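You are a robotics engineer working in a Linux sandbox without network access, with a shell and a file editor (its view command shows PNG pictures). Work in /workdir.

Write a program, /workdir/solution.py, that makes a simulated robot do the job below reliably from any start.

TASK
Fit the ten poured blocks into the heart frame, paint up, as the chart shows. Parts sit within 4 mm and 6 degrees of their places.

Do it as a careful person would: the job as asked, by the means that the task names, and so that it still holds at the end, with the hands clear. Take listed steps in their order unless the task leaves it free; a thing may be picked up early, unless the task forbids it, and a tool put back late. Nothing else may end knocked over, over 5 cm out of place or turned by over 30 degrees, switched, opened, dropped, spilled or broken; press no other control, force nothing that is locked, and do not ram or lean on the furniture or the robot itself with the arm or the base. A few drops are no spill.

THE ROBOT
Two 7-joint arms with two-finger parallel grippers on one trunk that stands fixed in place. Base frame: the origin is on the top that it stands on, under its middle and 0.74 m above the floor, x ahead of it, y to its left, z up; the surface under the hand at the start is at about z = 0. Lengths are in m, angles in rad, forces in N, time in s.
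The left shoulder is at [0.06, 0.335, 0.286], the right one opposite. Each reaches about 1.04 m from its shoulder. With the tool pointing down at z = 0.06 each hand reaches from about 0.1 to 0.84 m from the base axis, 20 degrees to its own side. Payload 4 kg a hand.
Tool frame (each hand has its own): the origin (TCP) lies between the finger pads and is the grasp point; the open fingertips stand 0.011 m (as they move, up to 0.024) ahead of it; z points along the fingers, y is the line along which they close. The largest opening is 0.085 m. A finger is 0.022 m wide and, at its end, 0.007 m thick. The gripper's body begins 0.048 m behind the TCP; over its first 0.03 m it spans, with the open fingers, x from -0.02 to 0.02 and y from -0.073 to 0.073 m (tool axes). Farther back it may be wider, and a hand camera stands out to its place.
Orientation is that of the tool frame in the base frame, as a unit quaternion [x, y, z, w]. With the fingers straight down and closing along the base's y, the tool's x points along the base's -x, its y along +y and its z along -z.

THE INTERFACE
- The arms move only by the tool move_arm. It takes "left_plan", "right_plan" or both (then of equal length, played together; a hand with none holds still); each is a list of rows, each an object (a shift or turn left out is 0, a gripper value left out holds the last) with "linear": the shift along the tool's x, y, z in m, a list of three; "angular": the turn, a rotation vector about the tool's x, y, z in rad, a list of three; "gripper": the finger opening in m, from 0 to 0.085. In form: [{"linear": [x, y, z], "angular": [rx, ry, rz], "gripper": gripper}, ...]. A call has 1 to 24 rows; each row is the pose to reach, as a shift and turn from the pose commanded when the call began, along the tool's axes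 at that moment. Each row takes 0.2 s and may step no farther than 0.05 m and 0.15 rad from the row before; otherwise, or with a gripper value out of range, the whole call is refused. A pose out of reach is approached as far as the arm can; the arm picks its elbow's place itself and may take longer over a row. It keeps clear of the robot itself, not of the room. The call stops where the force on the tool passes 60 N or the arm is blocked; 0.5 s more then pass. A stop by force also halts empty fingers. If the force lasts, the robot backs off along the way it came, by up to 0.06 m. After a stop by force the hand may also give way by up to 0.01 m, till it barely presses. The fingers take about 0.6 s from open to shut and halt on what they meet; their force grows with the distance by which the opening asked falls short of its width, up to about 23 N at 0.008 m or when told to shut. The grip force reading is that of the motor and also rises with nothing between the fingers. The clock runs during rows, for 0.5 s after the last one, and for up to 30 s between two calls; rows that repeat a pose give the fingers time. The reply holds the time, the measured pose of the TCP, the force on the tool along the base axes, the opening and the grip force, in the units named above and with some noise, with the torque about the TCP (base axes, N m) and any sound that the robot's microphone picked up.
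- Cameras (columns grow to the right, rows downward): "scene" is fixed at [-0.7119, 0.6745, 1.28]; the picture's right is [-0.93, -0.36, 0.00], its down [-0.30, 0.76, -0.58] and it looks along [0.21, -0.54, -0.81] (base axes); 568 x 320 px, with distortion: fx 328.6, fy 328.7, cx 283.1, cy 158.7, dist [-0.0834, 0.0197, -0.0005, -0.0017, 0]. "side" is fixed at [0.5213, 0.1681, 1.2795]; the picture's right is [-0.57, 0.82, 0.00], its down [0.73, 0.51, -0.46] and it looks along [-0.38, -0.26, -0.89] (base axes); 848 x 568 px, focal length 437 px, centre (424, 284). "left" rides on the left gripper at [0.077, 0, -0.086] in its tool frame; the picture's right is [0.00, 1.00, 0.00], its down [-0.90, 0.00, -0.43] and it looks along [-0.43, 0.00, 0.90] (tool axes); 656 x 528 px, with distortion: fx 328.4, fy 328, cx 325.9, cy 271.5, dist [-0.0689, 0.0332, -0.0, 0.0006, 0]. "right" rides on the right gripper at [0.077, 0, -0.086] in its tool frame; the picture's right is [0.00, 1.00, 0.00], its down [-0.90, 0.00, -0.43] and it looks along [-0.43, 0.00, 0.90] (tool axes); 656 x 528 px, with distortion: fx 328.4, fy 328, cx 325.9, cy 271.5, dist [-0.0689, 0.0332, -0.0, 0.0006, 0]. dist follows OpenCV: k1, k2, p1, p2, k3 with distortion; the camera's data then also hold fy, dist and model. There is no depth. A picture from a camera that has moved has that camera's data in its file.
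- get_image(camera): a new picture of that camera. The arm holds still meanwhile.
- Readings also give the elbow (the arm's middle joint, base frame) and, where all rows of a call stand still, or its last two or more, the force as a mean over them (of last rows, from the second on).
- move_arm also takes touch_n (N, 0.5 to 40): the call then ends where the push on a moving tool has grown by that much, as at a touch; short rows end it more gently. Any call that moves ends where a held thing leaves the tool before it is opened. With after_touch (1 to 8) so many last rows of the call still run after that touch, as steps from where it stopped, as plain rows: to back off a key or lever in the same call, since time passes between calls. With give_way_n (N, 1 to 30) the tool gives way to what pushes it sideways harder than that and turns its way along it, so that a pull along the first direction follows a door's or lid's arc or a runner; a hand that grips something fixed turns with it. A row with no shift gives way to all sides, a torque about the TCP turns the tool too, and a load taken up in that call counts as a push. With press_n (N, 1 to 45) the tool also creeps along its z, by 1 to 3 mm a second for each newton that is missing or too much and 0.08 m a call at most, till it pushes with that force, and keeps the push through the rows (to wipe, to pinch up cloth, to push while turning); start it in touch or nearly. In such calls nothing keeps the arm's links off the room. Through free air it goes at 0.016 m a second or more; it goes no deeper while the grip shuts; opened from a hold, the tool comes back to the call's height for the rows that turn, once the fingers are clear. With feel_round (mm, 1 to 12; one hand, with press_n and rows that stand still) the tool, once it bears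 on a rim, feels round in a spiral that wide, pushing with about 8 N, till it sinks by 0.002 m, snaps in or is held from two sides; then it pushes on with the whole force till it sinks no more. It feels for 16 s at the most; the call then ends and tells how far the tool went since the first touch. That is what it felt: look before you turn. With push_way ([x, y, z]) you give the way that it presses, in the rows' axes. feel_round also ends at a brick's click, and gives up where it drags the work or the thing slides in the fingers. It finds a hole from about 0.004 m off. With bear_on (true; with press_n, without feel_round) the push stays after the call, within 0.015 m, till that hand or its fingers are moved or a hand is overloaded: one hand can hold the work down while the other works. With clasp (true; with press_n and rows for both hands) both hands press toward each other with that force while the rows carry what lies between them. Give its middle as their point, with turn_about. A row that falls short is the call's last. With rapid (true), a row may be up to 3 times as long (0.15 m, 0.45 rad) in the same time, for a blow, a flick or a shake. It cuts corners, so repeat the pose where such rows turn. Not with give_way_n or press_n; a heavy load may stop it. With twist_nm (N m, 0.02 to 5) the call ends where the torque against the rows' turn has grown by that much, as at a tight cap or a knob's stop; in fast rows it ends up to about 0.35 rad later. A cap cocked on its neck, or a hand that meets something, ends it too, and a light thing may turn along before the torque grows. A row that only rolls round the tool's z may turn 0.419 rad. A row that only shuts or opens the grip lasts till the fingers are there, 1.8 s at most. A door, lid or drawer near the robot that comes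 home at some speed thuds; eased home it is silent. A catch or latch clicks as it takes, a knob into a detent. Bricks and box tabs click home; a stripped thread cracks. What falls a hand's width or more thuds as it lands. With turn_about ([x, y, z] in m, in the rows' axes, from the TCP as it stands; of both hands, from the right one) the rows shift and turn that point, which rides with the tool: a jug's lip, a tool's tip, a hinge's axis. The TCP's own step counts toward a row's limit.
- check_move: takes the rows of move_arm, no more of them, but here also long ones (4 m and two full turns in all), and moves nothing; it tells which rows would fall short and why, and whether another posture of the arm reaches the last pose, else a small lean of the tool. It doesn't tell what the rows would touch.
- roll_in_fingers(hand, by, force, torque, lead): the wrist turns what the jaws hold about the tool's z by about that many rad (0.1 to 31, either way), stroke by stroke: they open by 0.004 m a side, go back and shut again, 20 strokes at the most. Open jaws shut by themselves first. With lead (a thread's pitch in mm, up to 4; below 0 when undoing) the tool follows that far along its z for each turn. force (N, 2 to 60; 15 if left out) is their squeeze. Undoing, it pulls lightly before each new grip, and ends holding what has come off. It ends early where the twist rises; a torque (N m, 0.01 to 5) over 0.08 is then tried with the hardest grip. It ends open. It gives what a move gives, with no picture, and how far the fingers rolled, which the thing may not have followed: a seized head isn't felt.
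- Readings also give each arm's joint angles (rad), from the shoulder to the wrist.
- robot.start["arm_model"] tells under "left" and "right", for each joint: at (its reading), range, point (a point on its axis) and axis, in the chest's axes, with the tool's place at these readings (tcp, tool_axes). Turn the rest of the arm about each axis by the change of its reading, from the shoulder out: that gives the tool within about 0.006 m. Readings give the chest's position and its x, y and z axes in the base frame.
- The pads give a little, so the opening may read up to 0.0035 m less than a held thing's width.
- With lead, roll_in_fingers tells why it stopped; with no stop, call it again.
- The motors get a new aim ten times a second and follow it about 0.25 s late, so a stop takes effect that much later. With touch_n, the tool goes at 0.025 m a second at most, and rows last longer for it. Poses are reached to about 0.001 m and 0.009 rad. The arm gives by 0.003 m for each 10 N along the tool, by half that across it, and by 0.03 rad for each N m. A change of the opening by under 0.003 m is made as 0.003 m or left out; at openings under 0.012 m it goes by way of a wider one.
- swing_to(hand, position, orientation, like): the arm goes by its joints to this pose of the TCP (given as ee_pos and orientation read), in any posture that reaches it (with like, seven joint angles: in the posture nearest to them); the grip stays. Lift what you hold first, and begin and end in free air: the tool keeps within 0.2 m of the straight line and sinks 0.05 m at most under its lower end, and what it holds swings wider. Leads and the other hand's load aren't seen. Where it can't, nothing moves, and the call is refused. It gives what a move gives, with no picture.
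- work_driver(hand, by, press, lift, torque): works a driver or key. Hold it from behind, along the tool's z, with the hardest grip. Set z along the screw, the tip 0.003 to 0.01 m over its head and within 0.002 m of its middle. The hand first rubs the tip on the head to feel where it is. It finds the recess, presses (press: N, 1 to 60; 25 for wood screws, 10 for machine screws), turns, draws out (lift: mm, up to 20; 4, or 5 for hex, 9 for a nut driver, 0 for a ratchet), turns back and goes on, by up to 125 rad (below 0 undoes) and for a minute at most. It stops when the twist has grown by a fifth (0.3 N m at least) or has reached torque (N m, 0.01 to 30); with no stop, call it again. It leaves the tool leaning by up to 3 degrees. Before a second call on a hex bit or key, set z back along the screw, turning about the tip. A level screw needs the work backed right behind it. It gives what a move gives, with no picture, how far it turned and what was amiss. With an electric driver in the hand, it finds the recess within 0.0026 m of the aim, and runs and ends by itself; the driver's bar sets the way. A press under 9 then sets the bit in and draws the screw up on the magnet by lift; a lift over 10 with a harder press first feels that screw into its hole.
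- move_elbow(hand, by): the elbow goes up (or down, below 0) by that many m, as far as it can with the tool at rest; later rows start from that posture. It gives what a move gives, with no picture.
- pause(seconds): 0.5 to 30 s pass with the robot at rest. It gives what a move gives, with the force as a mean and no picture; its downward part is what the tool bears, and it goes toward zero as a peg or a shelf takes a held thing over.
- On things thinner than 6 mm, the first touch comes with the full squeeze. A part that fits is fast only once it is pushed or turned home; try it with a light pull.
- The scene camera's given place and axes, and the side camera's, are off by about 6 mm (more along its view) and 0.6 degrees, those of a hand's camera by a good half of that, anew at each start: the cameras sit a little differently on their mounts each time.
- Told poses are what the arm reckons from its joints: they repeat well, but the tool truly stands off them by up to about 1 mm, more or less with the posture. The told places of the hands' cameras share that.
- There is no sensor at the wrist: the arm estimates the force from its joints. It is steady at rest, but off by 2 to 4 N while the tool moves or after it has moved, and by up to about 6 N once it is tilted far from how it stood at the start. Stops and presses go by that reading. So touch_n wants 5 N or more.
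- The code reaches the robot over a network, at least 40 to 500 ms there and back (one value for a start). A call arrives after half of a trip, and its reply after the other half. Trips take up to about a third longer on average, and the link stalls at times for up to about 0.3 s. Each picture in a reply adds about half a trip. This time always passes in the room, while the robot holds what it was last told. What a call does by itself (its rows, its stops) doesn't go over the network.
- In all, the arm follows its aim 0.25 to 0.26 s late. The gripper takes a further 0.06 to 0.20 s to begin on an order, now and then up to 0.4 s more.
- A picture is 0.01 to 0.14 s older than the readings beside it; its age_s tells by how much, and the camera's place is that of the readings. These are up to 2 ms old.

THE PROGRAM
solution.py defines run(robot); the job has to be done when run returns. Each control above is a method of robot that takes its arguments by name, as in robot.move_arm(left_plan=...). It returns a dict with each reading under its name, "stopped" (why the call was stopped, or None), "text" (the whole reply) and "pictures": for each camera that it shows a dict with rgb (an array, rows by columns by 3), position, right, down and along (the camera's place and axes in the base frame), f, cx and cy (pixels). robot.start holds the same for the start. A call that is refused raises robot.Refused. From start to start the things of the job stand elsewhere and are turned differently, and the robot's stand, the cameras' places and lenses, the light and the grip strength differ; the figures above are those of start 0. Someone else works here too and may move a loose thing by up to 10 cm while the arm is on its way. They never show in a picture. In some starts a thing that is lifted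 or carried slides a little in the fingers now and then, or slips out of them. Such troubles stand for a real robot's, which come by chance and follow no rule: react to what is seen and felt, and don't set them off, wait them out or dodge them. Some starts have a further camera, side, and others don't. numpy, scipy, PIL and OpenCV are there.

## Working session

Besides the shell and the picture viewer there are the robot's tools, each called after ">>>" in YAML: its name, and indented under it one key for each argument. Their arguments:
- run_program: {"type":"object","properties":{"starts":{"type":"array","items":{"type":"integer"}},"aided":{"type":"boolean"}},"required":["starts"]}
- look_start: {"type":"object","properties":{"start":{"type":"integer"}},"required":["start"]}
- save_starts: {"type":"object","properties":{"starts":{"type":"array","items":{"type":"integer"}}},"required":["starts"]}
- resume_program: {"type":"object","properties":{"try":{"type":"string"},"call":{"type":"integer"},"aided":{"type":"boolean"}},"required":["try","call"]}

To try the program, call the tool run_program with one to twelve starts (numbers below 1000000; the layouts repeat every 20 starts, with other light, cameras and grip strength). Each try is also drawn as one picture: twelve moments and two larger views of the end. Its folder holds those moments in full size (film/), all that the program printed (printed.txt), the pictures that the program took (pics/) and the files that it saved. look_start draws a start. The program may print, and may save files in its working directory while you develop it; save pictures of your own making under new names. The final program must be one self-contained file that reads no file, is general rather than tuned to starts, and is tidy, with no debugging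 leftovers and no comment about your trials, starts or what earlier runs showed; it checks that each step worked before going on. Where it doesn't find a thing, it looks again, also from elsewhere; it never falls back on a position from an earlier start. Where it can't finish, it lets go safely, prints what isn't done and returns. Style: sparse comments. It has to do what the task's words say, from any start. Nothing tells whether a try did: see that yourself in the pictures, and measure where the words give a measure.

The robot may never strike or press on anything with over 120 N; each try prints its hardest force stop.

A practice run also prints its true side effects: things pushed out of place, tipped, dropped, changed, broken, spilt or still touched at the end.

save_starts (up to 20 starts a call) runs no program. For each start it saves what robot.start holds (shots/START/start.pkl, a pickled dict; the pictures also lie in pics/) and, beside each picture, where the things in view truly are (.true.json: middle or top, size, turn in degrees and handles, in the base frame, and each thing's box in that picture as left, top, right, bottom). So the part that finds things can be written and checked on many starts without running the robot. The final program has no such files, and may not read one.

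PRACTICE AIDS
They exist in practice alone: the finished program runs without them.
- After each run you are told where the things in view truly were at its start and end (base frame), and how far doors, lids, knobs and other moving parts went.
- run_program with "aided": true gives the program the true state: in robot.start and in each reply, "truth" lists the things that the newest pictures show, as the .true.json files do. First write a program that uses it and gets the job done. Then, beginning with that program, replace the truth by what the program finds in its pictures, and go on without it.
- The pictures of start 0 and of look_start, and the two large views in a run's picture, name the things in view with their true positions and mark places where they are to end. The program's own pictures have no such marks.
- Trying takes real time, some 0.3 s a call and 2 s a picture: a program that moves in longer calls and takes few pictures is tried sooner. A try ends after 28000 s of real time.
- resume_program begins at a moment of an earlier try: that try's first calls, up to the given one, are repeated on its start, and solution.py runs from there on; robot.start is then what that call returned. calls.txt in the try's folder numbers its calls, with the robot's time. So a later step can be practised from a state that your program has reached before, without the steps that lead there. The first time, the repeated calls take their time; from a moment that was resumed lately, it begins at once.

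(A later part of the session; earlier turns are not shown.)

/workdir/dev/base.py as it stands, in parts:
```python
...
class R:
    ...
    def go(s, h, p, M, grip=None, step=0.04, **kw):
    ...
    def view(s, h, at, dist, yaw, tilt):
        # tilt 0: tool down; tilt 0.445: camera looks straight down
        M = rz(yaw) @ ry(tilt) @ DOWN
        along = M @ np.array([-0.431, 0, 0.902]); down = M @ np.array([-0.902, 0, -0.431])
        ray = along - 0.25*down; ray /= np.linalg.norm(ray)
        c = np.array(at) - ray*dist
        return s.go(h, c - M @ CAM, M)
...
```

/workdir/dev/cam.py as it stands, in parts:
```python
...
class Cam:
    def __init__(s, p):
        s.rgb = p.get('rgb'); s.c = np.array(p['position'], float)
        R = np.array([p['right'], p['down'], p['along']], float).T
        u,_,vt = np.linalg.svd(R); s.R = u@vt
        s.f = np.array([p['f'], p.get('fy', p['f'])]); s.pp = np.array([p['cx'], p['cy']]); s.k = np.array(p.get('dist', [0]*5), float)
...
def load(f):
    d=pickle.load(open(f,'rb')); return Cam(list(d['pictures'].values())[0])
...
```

```bash
cd /workdir; cat > dev/p1_geometry.py <<'EOF'
"""Fits the ten poured blocks into the heart frame, paint up, in the chart's order.

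The paint pattern is read from the chart, and each block is known and measured by it. A block is
lowered into the frame where it has most room, slid home, and checked after it is let go.
"""
import itertools
from collections import namedtuple

import cv2
import numpy as np
from numpy.lib.stride_tricks import sliding_window_view
from numpy.linalg import inv, norm
from scipy.optimize import least_squares
from scipy.spatial.transform import Rotation

MM = 0.001

# The puzzle, in the frame's axes: origin in the middle of its top, y toward the lobes.
FRAME_HALF = np.array([108, 102]) * MM
FRAME_TOP, RECESS = 29 * MM, 9 * MM
LOBE, LOBE_RADIUS = np.array([37.1, 29.05]) * MM, 52.9 * MM
WIDTH, KERF, WALL_GAP = 35 * MM, 0.7 * MM, 1.1 * MM
LOW, MEDIUM, TALL = 20 * MM, 31 * MM, 42 * MM
# A cut is its y in the middle of the strip (mm) and its slope.
PIECES = (
    ("left low block", -2, None, None, LOW),
    ("right low block", 2, None, None, LOW),
    ("upper left medium block", -1, (43.0, 0.389), None, MEDIUM),
    ("middle left medium block", -1, (-1.2, -0.358), (43.0, 0.389), MEDIUM),
    ("lower left medium block", -1, None, (-1.2, -0.358), MEDIUM),
    ("upper right medium block", 1, (37.4, 0.418), None, MEDIUM),
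    ("middle right medium block", 1, (-5.4, 0.475), (37.4, 0.418), MEDIUM),
    ("lower right medium block", 1, None, (-5.4, 0.475), MEDIUM),
    ("upper tall block", 0, (5.3, 0.504), None, TALL),
    ("lower tall block", 0, None, (5.3, 0.504), TALL),
)

# The chart, in its own axes: origin in the middle of the drawn heart, z out of the card.
CHART_SCALE, CHART_LINE = 1.374, 0.42 * MM
CHART_SLOPE, CHART_HEART_Z, CHART_DEPTH = np.radians(62), 0.127, 0.193
CHART_CARD = (-0.15, 0.27), (-0.144, 0.156)


def pose(xyz=(0, 0, 0), yaw=0.0, pitch=0.0, roll=0.0):
    T = np.eye(4)
    T[:3, :3] = Rotation.from_euler("ZYX", [yaw, pitch, roll]).as_matrix()
    T[:3, 3] = xyz
    return T


def from_twist(v):
    T = np.eye(4)
    T[:3, :3] = Rotation.from_rotvec(v[3:]).as_matrix()
    T[:3, 3] = v[:3]
    return T


def to_twist(T):
    return np.r_[T[:3, 3], Rotation.from_matrix(T[:3, :3]).as_rotvec()]


def apply(T, points):
    """Carries points (3D, or 2D ones in the plane z = 0) by T."""
    points = np.asarray(points, float)
    return points @ T[:3, :points.shape[-1]].T + T[:3, 3]


def yaw_of(T):
    return np.arctan2(T[1, 0], T[0, 0])


def tilt_of(T):
    return np.arccos(np.clip(T[2, 2], -1, 1))


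def wrap(angle):
    return (angle + np.pi) % (2 * np.pi) - np.pi


def levelled(T, z):
    return pose((T[0, 3], T[1, 3], z), yaw_of(T))


def lifted(T, dz):
    return pose((0, 0, dz)) @ T


def grid(xs, ys):
    return np.stack(np.meshgrid(xs, ys), -1)


def at_z(points, z):
    return np.c_[points, np.full(len(points), z)]


def heart_outline(inset):
    r = LOBE_RADIUS - inset
    angles = np.linspace(-np.pi / 4, np.arccos(-LOBE[0] / r), 36)
    lobe = LOBE + r * np.c_[np.cos(angles), np.sin(angles)]
    return np.vstack([[0, LOBE[1] - LOBE[0] - r * np.sqrt(2)], lobe, lobe[-2::-1] * [-1, 1]])


def clip(polygon, normal, limit):
    """The part of a polygon where normal . p <= limit."""
    over = polygon @ normal - limit
    kept = []
    for a, b, da, db in zip(polygon, np.roll(polygon, -1, 0), over, np.roll(over, -1)):
        if da <= 0:
            kept.append(a)
        if da * db < 0:
            kept.append(a + (b - a) * da / (da - db))
    return np.array(kept)


def outside(polygon, points):
    """Signed distance of 2D points from a polygon, positive outside it."""
    edge = np.roll(polygon, -1, 0) - polygon
    dx, dy = points[..., None, 0] - polygon[:, 0], points[..., None, 1] - polygon[:, 1]
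    t = np.clip((dx * edge[:, 0] + dy * edge[:, 1]) / (edge ** 2).sum(1), 0, 1)
    distance = np.sqrt(((dx - t * edge[:, 0]) ** 2 + (dy - t * edge[:, 1]) ** 2).min(-1))
    crossed = ((dy >= 0) != (dy >= edge[:, 1])) & ((dy * edge[:, 0] - dx * edge[:, 1]) * edge[:, 1] > 0)
    return np.where(crossed.sum(-1) % 2, -distance, distance)


def along(polygon, step, corner=0.0):
    """Points and outward normals round an anticlockwise polygon, kept that far from its corners."""
    edge = np.roll(polygon, -1, 0) - polygon
    length = norm(edge, axis=1)
    way = edge / length[:, None]
    ends = np.r_[0, np.cumsum(length)]
    s = np.arange(step / 2, ends[-1], step)
    corners = ends[:-1][(way * np.roll(way, 1, 0)).sum(1) < 0.95]
    s = s[np.abs(wrap((s[:, None] - corners) * 2 * np.pi / ends[-1])).min(1) * ends[-1] / (2 * np.pi) >= corner]
    k = np.searchsorted(ends, s) - 1
    return polygon[k] + way[k] * (s - ends[k])[:, None], way[k][:, ::-1] * [1, -1]


OPENING = heart_outline(0)
FRAME_OUTLINE = FRAME_HALF * np.array([[-1, -1], [1, -1], [1, 1], [-1, 1]])


class Block:
    """A piece of the heart. Its origin is on its top, where the fingers take it."""
    CELLS = (1.2 * MM, 0.5 * MM)

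    def __init__(self, name, strip, lower, upper, height):
        self.name, self.strip, self.height = name, strip, height
        x = strip * (WIDTH + KERF)
        outline = heart_outline(WALL_GAP)
        for side in (1, -1):
            if strip != 2 * side:
                outline = clip(outline, np.array([side, 0]), side * x + WIDTH / 2)
        for side, cut in ((-1, lower), (1, upper)):
            if cut:
                normal = side * np.array([-cut[1], 1]) / np.hypot(1, cut[1])
                outline = clip(outline, normal, normal @ [x, cut[0] * MM] - KERF / 2)
        y = LOBE[1]
        if abs(strip) < 2:
            sides = [outline[np.abs(outline[:, 0] - x - s * WIDTH / 2) < 1e-6, 1] for s in (1, -1)]
            y = (max(s.min() for s in sides) + min(s.max() for s in sides)) / 2
        self.home = pose((x, y, height - RECESS))
        self.outline = outline - [x, y]
        self.rim = np.vstack([self.outline, along(self.outline, 3 * MM)[0]])
        low, high = self.outline.min(0), self.outline.max(0)
        self.grids = [grid(np.arange(low[0], high[0], c), np.arange(low[1], high[1], c)) for c in self.CELLS]
        self.depths = [-outside(self.outline, g) for g in self.grids]
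        top = np.vstack([self.rim, self.grids[0][::5, ::5][self.depths[0][::5, ::5] > 0]])
        self.shell = np.vstack([at_z(top, 0)] + [at_z(self.rim, -height * k / 3) for k in (1, 2, 3)])
        self.paint = None
        self.pose = None

    def corners(self, T, depth=None):
        return apply(T, np.vstack([at_z(self.outline, 0), at_z(self.outline, -(depth or self.height))]))


def finger_reach(opening):
    """How far the fingertips stand ahead of the TCP."""
    return 11 * MM + np.sqrt((57.15 * MM) ** 2 - (opening / 2 - 5.6 * MM) ** 2) - 43.64 * MM


def finger_boxes(opening):
    """Boxes (low corner, high corner) round the two fingers, in the tool's axes."""
    y, z = opening / 2 / MM, finger_reach(opening) / MM
    right = np.array([[[-11, y, z - 7], [11, y + 7.5, z]],
                      [[-11, y, z - 36], [11, y + 14, z - 7]],
                      [[-18, y - 4, z - 68], [18, y + 33, z - 36]]]) * MM
    return np.vstack([right, np.sort(right * [1, -1, 1], axis=1)])


BODY_BOXES = np.array([[[-20, -70, -95], [20, 70, -48]],
                       [[-56, -18, -120], [-28, 18, -79]],
                       [[-39, -25, -150], [39, 25, -94]], [[-25, -39, -150], [25, 39, -94]],
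                       [[-46, -30, -340], [46, 30, -150]], [[-30, -46, -340], [30, 46, -150]],
                       [[30, -8, -124], [70, 8, -100]], [[63, -22, -114], [100, 22, -79]],
                       [[30, -46, -205], [82, 46, -126]]]) * MM
CAMERA_AT = np.array([77, 0, -86]) * MM


def box_gap(boxes, points):
    """Least signed distance between points and boxes."""
    if not len(points):
        return np.inf
    over = np.maximum(boxes[:, None, 0] - points, points - boxes[:, None, 1])
    return (norm(np.maximum(over, 0), axis=2) + np.minimum(over.max(2), 0)).min()
EOF
cat > dev/p2_vision.py <<'EOF'


Fit = namedtuple("Fit", "pose score seen spread")


class View:
    """A hand camera's picture, with the camera's pose and the place of the fingers in it."""

    def __init__(self, picture, mount, tool, opening):
        self.rgb = np.asarray(picture["rgb"], np.float32)[..., :3]
        u, _, vt = np.linalg.svd(np.array([picture["right"], picture["down"], picture["along"]]).T)
        self.told = pose(picture["position"])
        self.told[:3, :3] = u @ vt
        self.pose = self.told @ mount
        self.f = np.array([picture["f"], picture.get("fy", picture["f"])])
        self.middle = np.array([picture["cx"], picture["cy"]])
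        self.dist = np.array(picture.get("dist", np.zeros(5)), float)
        self.tool = tool
        self.size = np.array(self.rgb.shape[1::-1])
        self.free = self._free_of_hand(opening)

    def _free_of_hand(self, opening):
        pixels = grid(np.arange(0, self.size[0], 4.0), np.arange(0, self.size[1], 4.0)) + 1.5
        eye = apply(inv(self.tool), self.pose[:3, 3])
        rays = self.rays(pixels) @ self.tool[:3, :3] + 1e-9
        hit = np.zeros(pixels.shape[:2], bool)
        for low, high in np.vstack([finger_boxes(opening), BODY_BOXES[:1]]):
            a, b = (low - 1.5 * MM - eye) / rays, (high + 1.5 * MM - eye) / rays
            hit |= np.minimum(a, b).max(-1) < np.maximum(a, b).min(-1)
        free = cv2.resize((~hit).astype(np.uint8), None, fx=4, fy=4, interpolation=cv2.INTER_NEAREST)
        free = free[:self.size[1], :self.size[0]].copy()
        free[:2] = free[-2:] = free[:, :2] = free[:, -2:] = 0
        return free

    def rays(self, pixels):
        K = np.array([[self.f[0], 0, self.middle[0]], [0, self.f[1], self.middle[1]], [0, 0, 1]])
        flat = cv2.undistortPoints(np.asarray(pixels, float).reshape(-1, 1, 2), K, self.dist)[:, 0]
        return (at_z(flat, 1) @ self.pose[:3, :3].T).reshape(np.shape(pixels)[:-1] + (3,))

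    def on_level(self, pixels, z):
        rays = self.rays(pixels)
        return self.pose[:3, 3] + rays * (z - self.pose[2, 3]) / np.minimum(rays[..., 2:], -1e-3)

    def project(self, points):
        q = apply(inv(self.pose), points)
        x, y = np.clip(np.moveaxis(q[..., :2] / np.maximum(q[..., 2:], 1e-4), -1, 0), -2, 2)
        k1, k2, p1, p2, k3 = self.dist
        r2 = x * x + y * y
        rim = np.minimum(r2, 2.2)
        gain = 1 + rim * (k1 + rim * (k2 + rim * k3))
        bent = np.stack([x * gain + 2 * p1 * x * y + p2 * (r2 + 2 * x * x),
                         y * gain + 2 * p2 * x * y + p1 * (r2 + 2 * y * y)], -1)
        return (bent * self.f + self.middle).astype(np.float32)

    def sample(self, pixels, image=None):
        image = self.rgb if image is None else image
        return cv2.remap(image, pixels[..., 0], pixels[..., 1], cv2.INTER_LINEAR)

    def pixel_size(self, T):
        return max(apply(inv(self.pose), T[:3, 3])[2], 0.05) / self.f[0]

    def hide(self, mask, solids, margin=2):
        """The mask without the silhouettes of these sets of points."""
        mask = mask.copy()
        for points in solids:
            if apply(inv(self.pose), points)[:, 2].max() > 0.02:
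                hull = cv2.convexHull(np.round(self.project(points)).astype(np.int32))
                cv2.fillConvexPoly(mask, hull, 0)
                cv2.polylines(mask, [hull], True, 0, margin)
        return mask

    def redness(self):
        r, g, b = np.moveaxis(cv2.GaussianBlur(self.rgb, (0, 0), 0.8), -1, 0)
        return np.clip(((r - g) - 1.5 * np.maximum(g - b, 0)) / (r + 15) * 4 - 0.8, 0, 1)


def plane_motion(view, T, points):
    """How points of the plane T seem to move in it (n x 2 x 6) when T moves by a small twist."""
    x, y = points.T
    eye = apply(inv(T), view.pose[:3, 3])
    o, i = np.zeros(len(x)), np.ones(len(x))
    motion = np.stack([np.c_[i, o, o, o, o, -y], np.c_[o, i, o, o, o, x]], 1)
    return motion + ((points - eye[:2]) / eye[2])[:, :, None] * np.c_[o, o, i, y, -x, o][:, None]


def step_toward(T, prior, sigma, J, misfit, weight):
    """One Gauss-Newton step; gives the new pose and its standard deviations."""
    H = (J.T * weight) @ J + np.diag(1 / sigma ** 2)
    step = np.linalg.solve(H, (J.T * weight) @ misfit - to_twist(inv(prior) @ T) / sigma ** 2)
    return T @ from_twist(step), step, np.sqrt(np.diag(inv(H)))


def fit_edges(view, prior, sigma, points, normals, mask, reaches, contrast):
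    """Fits a flat outline to the first edges met from its pale side, to which the normals point."""
    T, spread = prior, sigma
    pixel = view.pixel_size(T)
    ahead = normals[:, ::-1] * [1, -1]
    for reach in reaches:
        reach = max(reach, 2 * pixel)
        s = np.arange(reach + 2 * pixel, -reach - 2 * pixel, -pixel / 2)
        lines = points[:, None] + normals[:, None] * s[:, None]
        profile = sum(view.sample(view.project(apply(T, lines + ahead[:, None] * k * pixel))) for k in (-1.5, 0, 1.5))
        profile = cv2.GaussianBlur(profile, (7, 1), 1.0)
        rate = norm(np.gradient(profile, axis=1), axis=2) * 2 / (norm(profile[:, :3].mean(1), axis=1)[:, None] + 30)
        peaks = (rate[:, 3:-3] > contrast) & (rate[:, 3:-3] >= rate[:, 2:-4]) & (rate[:, 3:-3] > rate[:, 4:-2])
        k, n = peaks.argmax(1) + 3, np.arange(len(points))
        before, top, after = rate[n, k - 1], rate[n, k], rate[n, k + 1]
        offset = s[k] - pixel / 4 * (before - after) / np.minimum(before - 2 * top + after, -1e-9)
        seen = view.sample(view.project(apply(T, lines[:, [0, len(s) // 2 - 2]])), mask).min(1) > 0
        found = seen & peaks.any(1)
        if found.sum() < 20:
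            return Fit(prior, 0.0, seen.mean(), sigma)
        J = np.einsum("ni,nij->nj", normals[found], plane_motion(view, T, points[found]))
        misfit = offset[found]
        for scale in (reach / 2, reach / 4, reach / 6):
            weight = 1 / (1 + (misfit / max(scale, pixel / 3)) ** 2) ** 2 / pixel ** 2
            T, step, spread = step_toward(T, prior, sigma, J, misfit, weight)
            misfit = misfit - J @ step
    return Fit(T, (np.abs(misfit) < 0.8 * pixel).sum() / seen.sum(), seen.mean(), spread)


def soften(image, mask, sigma):
    """Gaussian blur within a mask."""
    blurred = cv2.GaussianBlur(np.dstack([image * mask[..., None], mask]), (0, 0), sigma, borderType=cv2.BORDER_CONSTANT)
    return blurred[..., :-1] / (blurred[..., -1:] + 1e-6)


def fit_paint(view, block, prior, sigma, mask, start=None):
    """Fits a block's top to the picture by its paint; the score is their band-passed correlation."""
    T, score, seen, spread = prior if start is None else start, 0.0, 0.0, sigma
    pixel = view.pixel_size(T)
    stages = [(0, 2.0, 6), (0, 1.0, 4)] + [(1, 1.2, 4)] * int(pixel < 0.8 * MM)
    for level, smooth, rounds in stages:
        cell, points = Block.CELLS[level], block.grids[level]
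        inner = block.depths[level] > 1.2 * MM + pixel
        for _ in range(rounds):
            pixels = view.project(apply(T, points))
            used = inner & (view.sample(pixels, mask) > 0)
            seen = used.sum() / inner.sum()
            if seen < 0.25 or apply(inv(T), view.pose[:3, 3])[2] < 0.02:
                return Fit(prior, 0.0, seen, sigma)
            m = used.astype(np.float32)
            wanted = soften(block.paint[level], m, np.hypot(smooth, pixel / cell))
            got = soften(view.sample(pixels), m, np.hypot(smooth, 0.5 * MM / cell))
            both = np.dstack([wanted, got])
            wanted, got = np.split(both - soften(both, m, 4 * smooth), 2, 2)
            sums = soften(np.dstack([(wanted * wanted).sum(2), (got * got).sum(2)]), m, 5 * MM / cell)
            mean = sums[used].mean(0) + 1e-3
            gain = np.sqrt((sums[..., 1] + 0.2 * mean[1]) / (sums[..., 0] + 0.2 * mean[0]))
            got = got / gain[..., None]
            score = (wanted * got)[used].sum() / (norm(wanted[used]) * norm(got[used]) + 1e-6)
            slope = np.stack(np.gradient((wanted + got) / 2, cell, axis=(1, 0)), -1)[used]
            misfit = (wanted - got)[used]
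            size = norm(misfit, axis=1)
            noise = np.sqrt((size ** 2).mean()) + 0.5
            weight = np.repeat(1 / (1 + (size / (2 * noise)) ** 2), 3) / (noise * 4 * smooth) ** 2
            J = (slope @ plane_motion(view, T, points[used])).reshape(-1, 6)
            T, step, spread = step_toward(T, prior, sigma, J, misfit.ravel(), weight)
            if np.abs(step * [1, 1, 1, 0.04, 0.04, 0.04]).max() < 0.06 * cell * smooth:
                break
        if score < 0.4:
            break
    return Fit(T, float(score), seen, spread)


class PaintSearch:
    """Finds blocks round a spot by trying each one's paint at all turns and shifts."""
    CELL, HALF, SHIFT, TURNS = 2 * MM, 29, 12, 48

    def __init__(self, blocks):
        span = np.arange(-self.HALF, self.HALF + 1) * self.CELL
        self.yaws = np.arange(self.TURNS) * 2 * np.pi / self.TURNS
        self.masks, self.paints = {}, {}
        for block in blocks:
            cells = np.array([apply(pose(yaw=-yaw), grid(span, span))[..., :2] for yaw in self.yaws])
            cells = ((cells - block.grids[0][0, 0]) / Block.CELLS[0]).astype(np.float32).reshape(self.TURNS, -1, 2)
            inner = (block.depths[0] > 1.5 * MM).astype(np.float32)
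            mask = (cv2.remap(inner, cells, None, cv2.INTER_LINEAR) > 0.9).astype(np.float32)
            paint = cv2.remap(soften(block.paint[0], inner, 2.0), cells, None, cv2.INTER_LINEAR) * mask[..., None]
            paint -= mask[..., None] * paint.sum(1, keepdims=True) / mask.sum(1)[:, None, None]
            paint = np.moveaxis(paint, 2, 1).reshape(self.TURNS, -1)
            self.masks[block], self.paints[block] = mask, paint / norm(paint, axis=1, keepdims=True)

    def guesses(self, view, spot, blocks, count=2):
        """The best (score, block, pose) of each block whose top is level with the spot."""
        span = np.arange(-2 * (self.HALF + self.SHIFT), 2 * (self.HALF + self.SHIFT) + 2) * self.CELL / 2
        patch = view.sample(view.project(apply(pose(spot), grid(span, span))))
        patch = cv2.GaussianBlur(patch, (0, 0), 1.6)[::2, ::2]
        side, shifts = 2 * self.HALF + 1, 2 * self.SHIFT + 1
        windows = sliding_window_view(patch, (side, side), (0, 1)).reshape(shifts ** 2, 3, -1)
        squares = (windows ** 2).sum(1)
        found = []
        for block in blocks:
            mask = self.masks[block]
            sums = (windows.reshape(-1, side ** 2) @ mask.T).reshape(shifts ** 2, 3, -1)
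            energy = squares @ mask.T - (sums ** 2).sum(1) / mask.sum(1) + 100 * mask.sum(1)
            match = windows.reshape(shifts ** 2, -1) @ self.paints[block].T / np.sqrt(energy)
            for _ in range(count):
                at, turn = np.unravel_index(match.argmax(), match.shape)
                shift = (np.array([at % shifts, at // shifts]) - self.SHIFT) * self.CELL
                found.append((match[at, turn], block, pose(spot + np.r_[shift, 0], self.yaws[turn])))
                match[:, np.abs(wrap(self.yaws - self.yaws[turn])) < 0.5] = -1
        return found


def frame_edges():
    heart, outward = along(OPENING, 4 * MM, 4 * MM)
    border, inward = along(FRAME_OUTLINE, 4 * MM, 12 * MM)
    return np.vstack([heart, border]), np.vstack([outward, -inward])


def fit_frame(view, prior, mask, reaches=(5 * MM, 2.5 * MM, 1 * MM, 0.8 * MM), loose=1.0):
    sigma = np.array([0.01, 0.01, 0.7 * MM * loose, 0.003 * loose, 0.003 * loose, 0.1])
    return fit_edges(view, levelled(prior, FRAME_TOP), sigma, *frame_edges(), mask, reaches, 0.03)


def search_frame(view, loose=1.0):
    """Looks for a pale, colourless plate with a coloured heart in it."""
    cell = 4 * MM
    xs, ys = np.arange(-0.05, 0.75, cell), np.arange(-0.7, 0.7, cell)
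    pixels = view.project(apply(pose((0, 0, FRAME_TOP)), grid(xs, ys)))
    rgb = view.sample(pixels, cv2.GaussianBlur(view.rgb, (0, 0), 1.0))
    seen = view.sample(pixels, view.free) > 0
    if seen.sum() < 2000:
        return None
    warmth = (rgb[..., 0] - rgb[..., 2]) / (rgb.sum(2) + 20)
    table = np.median(warmth[seen])
    pale = (np.clip((table - warmth) / 0.04, -1, 1) * seen * (rgb.sum(2) > 120)).astype(np.float32)
    span = np.arange(-38, 39) * cell
    heart, plate = outside(OPENING, grid(span, span)) < 0, outside(FRAME_OUTLINE, grid(span, span))
    shape = np.where(heart, -1.0, np.where(plate < 0, 1.0, -0.7 * (plate < 0.02))).astype(np.float32)
    guesses = []
    for degrees in range(0, 360, 4):
        turned = cv2.warpAffine(shape, cv2.getRotationMatrix2D((38, 38), -degrees, 1), shape.shape)
        _, best, _, (i, j) = cv2.minMaxLoc(cv2.matchTemplate(pale, turned, cv2.TM_CCORR))
        guesses.append((best, pose((xs[i + 38], ys[j + 38], FRAME_TOP), np.radians(degrees))))
    guesses.sort(key=lambda guess: -guess[0])
    fits = [fit_frame(view, T, view.free, (9 * MM, 6 * MM, 3 * MM, 1.5 * MM, 1 * MM), loose) for _, T in guesses[:4]]
    best = max(fits, key=lambda fit: fit.score)
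    return best if best.score > 0.5 and best.seen > 0.6 else None


def chart_pose(x, y, yaw):
    return pose((x, y, CHART_HEART_Z), yaw - np.pi / 2, 0, CHART_SLOPE)


def search_chart(view):
    """Looks for a large red heart on a leaning card that faces the robot."""
    red = cv2.GaussianBlur(view.redness(), (0, 0), 2) - 0.3
    red[view.free == 0] = 0
    cells = grid(*[np.arange(-0.12, 0.121, 0.012)] * 2).reshape(-1, 2)
    distance = outside(heart_outline(WALL_GAP), cells)
    near = (distance > -0.03) & (distance < 0.02)
    cells, sign = cells[near] * CHART_SCALE, np.where(distance[near] < 0, 1.0, -1.5)

    def best_of(xs, ys, yaws):
        places = at_z(grid(xs, ys).reshape(-1, 2), 0)
        scores = np.array([view.sample(view.project(places[:, None] + apply(chart_pose(0, 0, yaw), cells)), red) @ sign
                           for yaw in yaws])
        turn, at = np.unravel_index(scores.argmax(), scores.shape)
        return places[at, 0], places[at, 1], yaws[turn], scores.max()

    x, y, yaw, _ = best_of(np.arange(0.3, 0.9, 0.012), np.arange(-0.55, 0.55, 0.012), np.linspace(-0.3, 0.3, 3))
    fine = np.linspace(-1, 1, 21)
    x, y, yaw, score = best_of(x + 0.02 * fine, y + 0.02 * fine, yaw + 0.3 * fine)
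    return chart_pose(x, y, yaw) if score > 0.3 * np.abs(sign).sum() * 0.4 else None


def fit_chart(view, prior, blocks):
    """Fits first the drawn heart's outline, then all its cuts."""
    sigma = np.array([0.02, 0.02, 0.02, 0.1, 0.1, 0.1])
    points, normals = along(heart_outline(WALL_GAP + CHART_LINE), 2 * MM, 3 * MM)
    rough = fit_edges(view, prior, sigma, points * CHART_SCALE, normals, view.free,
                      np.array([12, 9, 6, 3, 1.5]) * MM, 0.08)
    drawn = [(b.home[:2, 3], *along(b.outline, 2 * MM, 3 * MM)) for b in blocks]
    points = np.vstack([(home + p - n * CHART_LINE) * CHART_SCALE for home, p, n in drawn])
    normals = np.vstack([n for _, _, n in drawn])
    return rough._replace(pose=fit_edges(view, rough.pose, sigma, points, normals, view.free, [0.8 * MM] * 2, 0.08).pose)


def read_paint(view, chart, blocks):
    for block in blocks:
        block.paint = [view.sample(view.project(apply(chart, (points + block.home[:2, 3]) * CHART_SCALE)))
                       for points in block.grids]
EOF
cat > dev/build.sh <<'EOF'
#!/bin/bash
cd /workdir; cat dev/p[0-9]_*.py > dev/src.py
EOF
chmod +x dev/build.sh; dev/build.sh
cat > dev/tv1.py <<'EOF'
import sys,glob,pickle,json,time; sys.path.insert(0,'dev')
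from src import *
np.set_printoptions(linewidth=200,suppress=True,precision=2)
NOM=pose(CAMERA_AT,np.pi/2,0,np.radians(-25.5))
def V(f,m,op=.085):
    p=list(pickle.load(open(f,'rb'))['pictures'].values())[0]
    T=pose(p['position']); T[:3,:3]=np.array([p['right'],p['down'],p['along']]).T
    return View(p,m,T@inv(NOM),op)
m=from_twist(np.load('dev/m0.npy'))
B=[Block(*p) for p in PIECES]
TR=json.load(open('shots/0/pics/000_side.true.json'))['things']; ident={1:0,10:1,4:2,3:3,2:4,9:5,8:6,7:7,6:8,5:9}
def truepose(t,b):
    T=pose(t['centre'][:2]+[t['foot_top_z'][1]],np.radians(t['yaw'])); return T@pose(np.r_[-(b.outline.min(0)+b.outline.max(0))/2,0])
if __name__=='__main__':
    for b in B: print(b.name,np.ptp(b.outline,axis=0)*1000,b.home[:2,3]*1000)
    v0=V('runs/003_start0/shot_000_chart.pkl',np.eye(4))
    t=time.time(); c=search_chart(v0); print(c,time.time()-t)
    t=time.time(); f=search_frame(v0,5); print(f,time.time()-t)
    for k in (3,2,1):
        v=V(f'runs/003_start0/shot_00{k}_chart.pkl',m); f=fit_chart(v,c,B); print(f.score,f.seen,to_twist(inv(c)@f.pose)*1000,f.spread*1000)
    read_paint(v,f.pose,B)
    cv2.imwrite('v/a.png',np.hstack([v.rgb*(.5+.5*v.free[...,None]),np.dstack([v0.redness()*255]*3)])[::-1,::-1,::-1].astype(np.uint8))
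    for f in sorted(glob.glob('runs/005_start0/shot_*_b*.pkl')):
        k=int(f.split('_b')[-1][:-4]); b=B[ident[k]]; v=V(f,m); T=truepose(TR[k],b); t=time.time()
        a=fit_paint(v,b,T,np.array([.005,.005,.0004,.003,.003,.1]),v.free); t=time.time()-t
        l=fit_paint(v,b,T,np.array([.005,.005,.01,.2,.2,.1]),v.free,a.pose)
        print(f[-11:-4],ident[k],round(a.score,3),round(a.seen,2),to_twist(inv(T)@a.pose)[[0,1,5]]*1000,round(l.score,3),to_twist(inv(T)@l.pose)*1000,l.spread[2:5]*1000,round(t,2))
EOF
python3 dev/tv1.py
```

```text
left low block [ 34.98 105.4 ] [-71.4   29.05]
right low block [ 34.98 105.4 ] [71.4  29.05]
upper left medium block [35.   44.28] [-35.7   63.71]
middle left medium block [35.   56.53] [-35.7   20.63]
lower left medium block [35.  67.8] [-35.7  -17.97]
upper right medium block [35.   50.38] [35.7  61.16]
middle right medium block [35.   57.66] [35.7 16.5]
lower right medium block [35.   65.63] [ 35.7 -21.1]
upper tall block [35.   80.07] [ 0.   45.73]
lower tall block [35.   95.03] [  0.   -33.86]
[[-0.51  0.4  -0.76  0.61]
 [-0.86 -0.24  0.45 -0.13]
 [-0.    0.88  0.47  0.13]
 [ 0.    0.    0.    1.  ]] 0.3974006175994873
Fit(pose=array([[ 0.  ,  1.  ,  0.01,  0.37],
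       [-1.  ,  0.  , -0.  , -0.21],
       [-0.  , -0.01,  1.  ,  0.03],
       [ 0.  ,  0.  ,  0.  ,  1.  ]]), score=np.float64(0.9748427672955975), seen=np.float64(1.0), spread=array([0.  , 0.  , 0.  , 0.  , 0.01, 0.  ])) 0.16883540153503418
0.15384615384615385 0.9961685823754789 [  2.     4.99   0.83 -41.32 -11.78  47.39] [0.51 0.5  0.49 4.9  4.22 7.28]
0.0752212389380531 0.8659003831417624 [  -7.4    -4.2     0.07   -2.23 -120.     83.83] [0.58 0.35 0.43 5.95 6.42 6.13]
0.15503875968992248 0.9885057471264368 [  -1.89    5.75   -1.21 -114.45  -20.81   83.6 ] [ 0.51  0.49  0.81 10.96 10.09  5.85]
_014_b1 0 0.093 1.0 [ -0.14   0.65 -14.8 ] 0.135 [  0.03   0.51  -4.47  32.78  14.67 -18.45] [  7.83 186.43 197.56] 0.01
_015_b1 0 0.207 1.0 [-0.82  0.54 35.8 ] 0.225 [ -0.24   1.11  -3.99 -44.94  22.34  30.34] [  7.55 162.14 195.83] 0.01
_016_b1 0 0.169 1.0 [-1.82  0.7  25.32] 0.207 [-2.46  1.02 -4.95 21.4   6.26 29.41] [  7.47 186.05 198.  ] 0.01
_017_b1 0 0.138 1.0 [-0.98  0.39 25.48] 0.164 [-1.54  0.25 -3.33 35.64  0.82 27.53] [  7.57 184.93 196.99] 0.01
_018_b3 3 0.378 1.0 [-1.84  2.72 -4.56] 0.393 [-1.94  2.87 -3.41  2.78  8.07 -1.83] [  9.21 198.19 198.66] 0.01
_019_b3 3 0.392 1.0 [-2.2   2.35  0.42] 0.328 [  0.24   2.88 -12.38  22.63  65.8  -46.08] [  5.98 139.48 176.42] 0.01
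_020_b3 3 0.353 1.0 [-1.76  2.18 -3.89] 0.377 [ -1.82   2.37  -2.78 -13.73   1.5   -3.31] [  9.16 198.69 199.31] 0.01
_021_b3 3 0.38 1.0 [-1.81  2.17 -8.23] 0.396 [ -1.97   2.34  -1.07 -28.38  -9.96  -6.96] [  8.91 197.08 197.9 ] 0.01
_022_b9 5 0.741 1.0 [   0.49   -0.64 -221.2 ] 0.793 [   0.58   -1.44    7.17  -26.64 -126.14 -235.13] [ 0.85 43.2  52.48] 0.02
_023_b9 5 0.743 1.0 [   0.66   -0.36 -222.45] 0.829 [   2.39   -0.26    8.3    13.19  -60.18 -232.55] [ 1.2  31.92 37.74] 0.03
_024_b9 5 0.752 1.0 [   0.37   -0.49 -221.51] 0.819 [   1.8    -1.27    7.53  -14.27  -56.85 -231.06] [ 0.95 33.78 38.  ] 0.03
_025_b9 5 0.756 1.0 [   0.45   -0.5  -223.26] 0.826 [   1.87   -1.31    7.45  -11.91  -55.16 -232.31] [ 0.92 33.07 37.09] 0.03
_027_b5 9 0.006 1.0 [-0.25  0.22  2.17] 0.046 [ -0.28   1.62   0.68   0.51 -25.7   10.06] [  7.57 180.76 195.55] 0.0
_028_b5 9 0.077 1.0 [  0.02  -0.12 -12.98] 0.204 [  -1.13   -0.55   -3.25 -124.52   45.17  -22.93] [  6.95 153.67 181.41] 0.01
_029_b5 9 0.014 1.0 [-0.06  0.09  1.98] 0.124 [ -0.3    1.24   2.66  69.58 -46.     6.1 ] [  7.35 149.19 189.07] 0.0
_030_b4 2 0.291 1.0 [ 0.49  1.65 10.12] 0.295 [ 0.6   1.8   0.31 -0.9  -4.57 10.76] [  9.69 199.82 199.8 ] 0.01
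_031_b4 2 0.193 1.0 [ 0.36  0.99 11.36] 0.198 [ 0.44  1.16 -0.37 -3.96 -2.66 11.98] [  9.63 199.48 199.56] 0.01
_032_b4 2 0.256 1.0 [ 0.16  1.24 11.5 ] 0.258 [ 0.22  1.33 -0.13 -0.88 -1.59 11.92] [  9.65 199.68 199.78] 0.01
_033_b8 6 0.564 1.0 [  -7.49   -1.81 -240.95] 0.724 [  -6.85   -1.54   12.65 -169.28   51.09 -236.46] [ 1.34 60.07 64.16] 0.04
_034_b8 6 0.572 1.0 [  -7.49   -2.17 -238.52] 0.752 [  -5.99   -2.58   11.3   -69.01  -92.79 -239.47] [  1.09  84.05 115.99] 0.03
_035_b6 8 0.697 1.0 [  -0.3     8.07 -234.45] 0.867 [   0.05    7.89   -5.79    0.65 -407.34 -237.99] [ 0.49 16.69 18.36] 0.05
_036_b6 8 0.668 1.0 [  -0.18    8.21 -234.62] 0.865 [  -0.17    7.6    -6.99  -57.58 -379.54 -222.21] [ 0.53 15.18 16.73] 0.04
_037_b6 8 0.722 1.0 [  -0.01    7.88 -232.06] 0.886 [   0.62    7.63   -5.8     0.62 -481.52 -233.76] [ 0.46 15.61 16.84] 0.04
_038_b2 4 0.175 1.0 [-3.9   2.73 -7.08] 0.178 [ -4.38   2.44   3.19 -30.32  34.72 -12.09] [  2.35 119.53 158.35] 0.04
_039_b2 4 0.168 1.0 [-3.78  2.92 -4.14] 0.174 [ -3.8    2.95  -0.1  -43.85  58.01  -2.97] [  2.55  97.07 133.76] 0.04
_040_b2 4 0.165 1.0 [-3.89  3.24 -4.73] 0.167 [-4.32  2.75  3.67 -3.61 64.02 -4.35] [  2.39 121.87 153.91] 0.03
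041_b10 1 0.397 1.0 [  1.65  -6.03 -76.89] 0.376 [   2.06   -7.47   17.32 -502.66  124.65  -86.31] [ 1.78 28.35 44.69] 0.02
042_b10 1 0.387 1.0 [  2.12  -3.81 -28.93] 0.363 [  0.76  -7.41  -5.9  123.61  22.31 -98.74] [  1.44  48.23 119.73] 0.01
_043_b7 7 0.289 1.0 [ -0.89   0.61 -32.98] 0.288 [ -0.78   0.48  -2.48  21.06 -15.95 -22.57] [  8.45 194.41 197.2 ] 0.0
_044_b7 7 0.324 1.0 [ -1.5    1.34 -27.94] 0.343 [ -1.35  -0.28  -2.83  59.06 -13.61 -11.86] [  7.45 177.68 187.4 ] 0.01
```

```bash
cd /workdir; cat dev/build.sh; cat dev/p1_geometry.py
```

```text
#!/bin/bash
cd /workdir; cat dev/p[0-9]_*.py > dev/src.py
"""Fits the ten poured blocks into the heart frame, paint up, in the chart's order.

The paint pattern is read from the chart, and each block is known and measured by it. A block is
lowered into the frame where it has most room, slid home, and checked after it is let go.
"""
import itertools
from collections import namedtuple

import cv2
import numpy as np
from numpy.lib.stride_tricks import sliding_window_view
from numpy.linalg import inv, norm
from scipy.optimize import least_squares
from scipy.spatial.transform import Rotation

MM = 0.001

# The puzzle, in the frame's axes: origin in the middle of its top, y toward the lobes.
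FRAME_HALF = np.array([108, 102]) * MM
FRAME_TOP, RECESS = 29 * MM, 9 * MM
LOBE, LOBE_RADIUS = np.array([37.1, 29.05]) * MM, 52.9 * MM
WIDTH, KERF, WALL_GAP = 35 * MM, 0.7 * MM, 1.1 * MM
LOW, MEDIUM, TALL = 20 * MM, 31 * MM, 42 * MM
# A cut is its y in the middle of the strip (mm) and its slope.
PIECES = (
    ("left low block", -2, None, None, LOW),
    ("right low block", 2, None, None, LOW),
    ("upper left medium block", -1, (43.0, 0.389), None, MEDIUM),
    ("middle left medium block", -1, (-1.2, -0.358), (43.0, 0.389), MEDIUM),
    ("lower left medium block", -1, None, (-1.2, -0.358), MEDIUM),
    ("upper right medium block", 1, (37.4, 0.418), None, MEDIUM),
    ("middle right medium block", 1, (-5.4, 0.475), (37.4, 0.418), MEDIUM),
    ("lower right medium block", 1, None, (-5.4, 0.475), MEDIUM),
    ("upper tall block", 0, (5.3, 0.504), None, TALL),
    ("lower tall block", 0, None, (5.3, 0.504), TALL),
)

# The chart, in its own axes: origin in the middle of the drawn heart, z out of the card.
CHART_SCALE, CHART_LINE = 1.374, 0.42 * MM
CHART_SLOPE, CHART_HEART_Z, CHART_DEPTH = np.radians(62), 0.127, 0.193
CHART_CARD = (-0.15, 0.27), (-0.144, 0.156)


def pose(xyz=(0, 0, 0), yaw=0.0, pitch=0.0, roll=0.0):
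    T = np.eye(4)
    T[:3, :3] = Rotation.from_euler("ZYX", [yaw, pitch, roll]).as_matrix()
    T[:3, 3] = xyz
    return T


def from_twist(v):
    T = np.eye(4)
    T[:3, :3] = Rotation.from_rotvec(v[3:]).as_matrix()
    T[:3, 3] = v[:3]
    return T


def to_twist(T):
    return np.r_[T[:3, 3], Rotation.from_matrix(T[:3, :3]).as_rotvec()]


def apply(T, points):
    """Carries points (3D, or 2D ones in the plane z = 0) by T."""
    points = np.asarray(points, float)
    return points @ T[:3, :points.shape[-1]].T + T[:3, 3]


def yaw_of(T):
    return np.arctan2(T[1, 0], T[0, 0])


def tilt_of(T):
    return np.arccos(np.clip(T[2, 2], -1, 1))


def wrap(angle):
    return (angle + np.pi) % (2 * np.pi) - np.pi


def levelled(T, z):
    return pose((T[0, 3], T[1, 3], z), yaw_of(T))


def lifted(T, dz):
    return pose((0, 0, dz)) @ T


def grid(xs, ys):
    return np.stack(np.meshgrid(xs, ys), -1)


def at_z(points, z):
    return np.c_[points, np.full(len(points), z)]


def heart_outline(inset):
    r = LOBE_RADIUS - inset
    angles = np.linspace(-np.pi / 4, np.arccos(-LOBE[0] / r), 36)
    lobe = LOBE + r * np.c_[np.cos(angles), np.sin(angles)]
    return np.vstack([[0, LOBE[1] - LOBE[0] - r * np.sqrt(2)], lobe, lobe[-2::-1] * [-1, 1]])


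def clip(polygon, normal, limit):
    """The part of a polygon where normal . p <= limit."""
    over = polygon @ normal - limit
    kept = []
    for a, b, da, db in zip(polygon, np.roll(polygon, -1, 0), over, np.roll(over, -1)):
        if da <= 0:
            kept.append(a)
        if da * db < 0:
            kept.append(a + (b - a) * da / (da - db))
    return np.array(kept)


def outside(polygon, points):
    """Signed distance of 2D points from a polygon, positive outside it."""
    edge = np.roll(polygon, -1, 0) - polygon
    dx, dy = points[..., None, 0] - polygon[:, 0], points[..., None, 1] - polygon[:, 1]
    t = np.clip((dx * edge[:, 0] + dy * edge[:, 1]) / (edge ** 2).sum(1), 0, 1)
    distance = np.sqrt(((dx - t * edge[:, 0]) ** 2 + (dy - t * edge[:, 1]) ** 2).min(-1))
    crossed = ((dy >= 0) != (dy >= edge[:, 1])) & ((dy * edge[:, 0] - dx * edge[:, 1]) * edge[:, 1] > 0)
    return np.where(crossed.sum(-1) % 2, -distance, distance)


def along(polygon, step, corner=0.0):
    """Points and outward normals round an anticlockwise polygon, kept that far from its corners."""
    edge = np.roll(polygon, -1, 0) - polygon
    length = norm(edge, axis=1)
    way = edge / length[:, None]
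    ends = np.r_[0, np.cumsum(length)]
    s = np.arange(step / 2, ends[-1], step)
    corners = ends[:-1][(way * np.roll(way, 1, 0)).sum(1) < 0.95]
    s = s[np.abs(wrap((s[:, None] - corners) * 2 * np.pi / ends[-1])).min(1) * ends[-1] / (2 * np.pi) >= corner]
    k = np.searchsorted(ends, s) - 1
    return polygon[k] + way[k] * (s - ends[k])[:, None], way[k][:, ::-1] * [1, -1]


OPENING = heart_outline(0)
FRAME_OUTLINE = FRAME_HALF * np.array([[-1, -1], [1, -1], [1, 1], [-1, 1]])


class Block:
    """A piece of the heart. Its origin is on its top, where the fingers take it."""
    CELLS = (1.2 * MM, 0.5 * MM)

    def __init__(self, name, strip, lower, upper, height):
        self.name, self.strip, self.height = name, strip, height
        x = strip * (WIDTH + KERF)
        outline = heart_outline(WALL_GAP)
        for side in (1, -1):
            if strip != 2 * side:
                outline = clip(outline, np.array([side, 0]), side * x + WIDTH / 2)
        for side, cut in ((-1, lower), (1, upper)):
            if cut:
                normal = side * np.array([-cut[1], 1]) / np.hypot(1, cut[1])
                outline = clip(outline, normal, normal @ [x, cut[0] * MM] - KERF / 2)
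        y = LOBE[1]
        if abs(strip) < 2:
            sides = [outline[np.abs(outline[:, 0] - x - s * WIDTH / 2) < 1e-6, 1] for s in (1, -1)]
            y = (max(s.min() for s in sides) + min(s.max() for s in sides)) / 2
        self.home = pose((x, y, height - RECESS))
        self.outline = outline - [x, y]
        self.rim = np.vstack([self.outline, along(self.outline, 3 * MM)[0]])
        low, high = self.outline.min(0), self.outline.max(0)
        self.grids = [grid(np.arange(low[0], high[0], c), np.arange(low[1], high[1], c)) for c in self.CELLS]
        self.depths = [-outside(self.outline, g) for g in self.grids]
        top = np.vstack([self.rim, self.grids[0][::5, ::5][self.depths[0][::5, ::5] > 0]])
        self.shell = np.vstack([at_z(top, 0)] + [at_z(self.rim, -height * k / 3) for k in (1, 2, 3)])
        self.paint = None
        self.pose = None

    def corners(self, T, depth=None):
        return apply(T, np.vstack([at_z(self.outline, 0), at_z(self.outline, -(depth or self.height))]))


def finger_reach(opening):
    """How far the fingertips stand ahead of the TCP."""
    return 11 * MM + np.sqrt((57.15 * MM) ** 2 - (opening / 2 - 5.6 * MM) ** 2) - 43.64 * MM


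def finger_boxes(opening):
    """Boxes (low corner, high corner) round the two fingers, in the tool's axes."""
    y, z = opening / 2 / MM, finger_reach(opening) / MM
    right = np.array([[[-11, y, z - 7], [11, y + 7.5, z]],
                      [[-11, y, z - 36], [11, y + 14, z - 7]],
                      [[-18, y - 4, z - 68], [18, y + 33, z - 36]]]) * MM
    return np.vstack([right, np.sort(right * [1, -1, 1], axis=1)])


BODY_BOXES = np.array([[[-20, -70, -95], [20, 70, -48]],
                       [[-56, -18, -120], [-28, 18, -79]],
                       [[-39, -25, -150], [39, 25, -94]], [[-25, -39, -150], [25, 39, -94]],
                       [[-46, -30, -340], [46, 30, -150]], [[-30, -46, -340], [30, 46, -150]],
                       [[30, -8, -124], [70, 8, -100]], [[63, -22, -114], [100, 22, -79]],
                       [[30, -46, -205], [82, 46, -126]]]) * MM
CAMERA_AT = np.array([77, 0, -86]) * MM


def box_gap(boxes, points):
    """Least signed distance between points and boxes."""
    if not len(points):
        return np.inf
    over = np.maximum(boxes[:, None, 0] - points, points - boxes[:, None, 1])
    return (norm(np.maximum(over, 0), axis=2) + np.minimum(over.max(2), 0)).min()
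```

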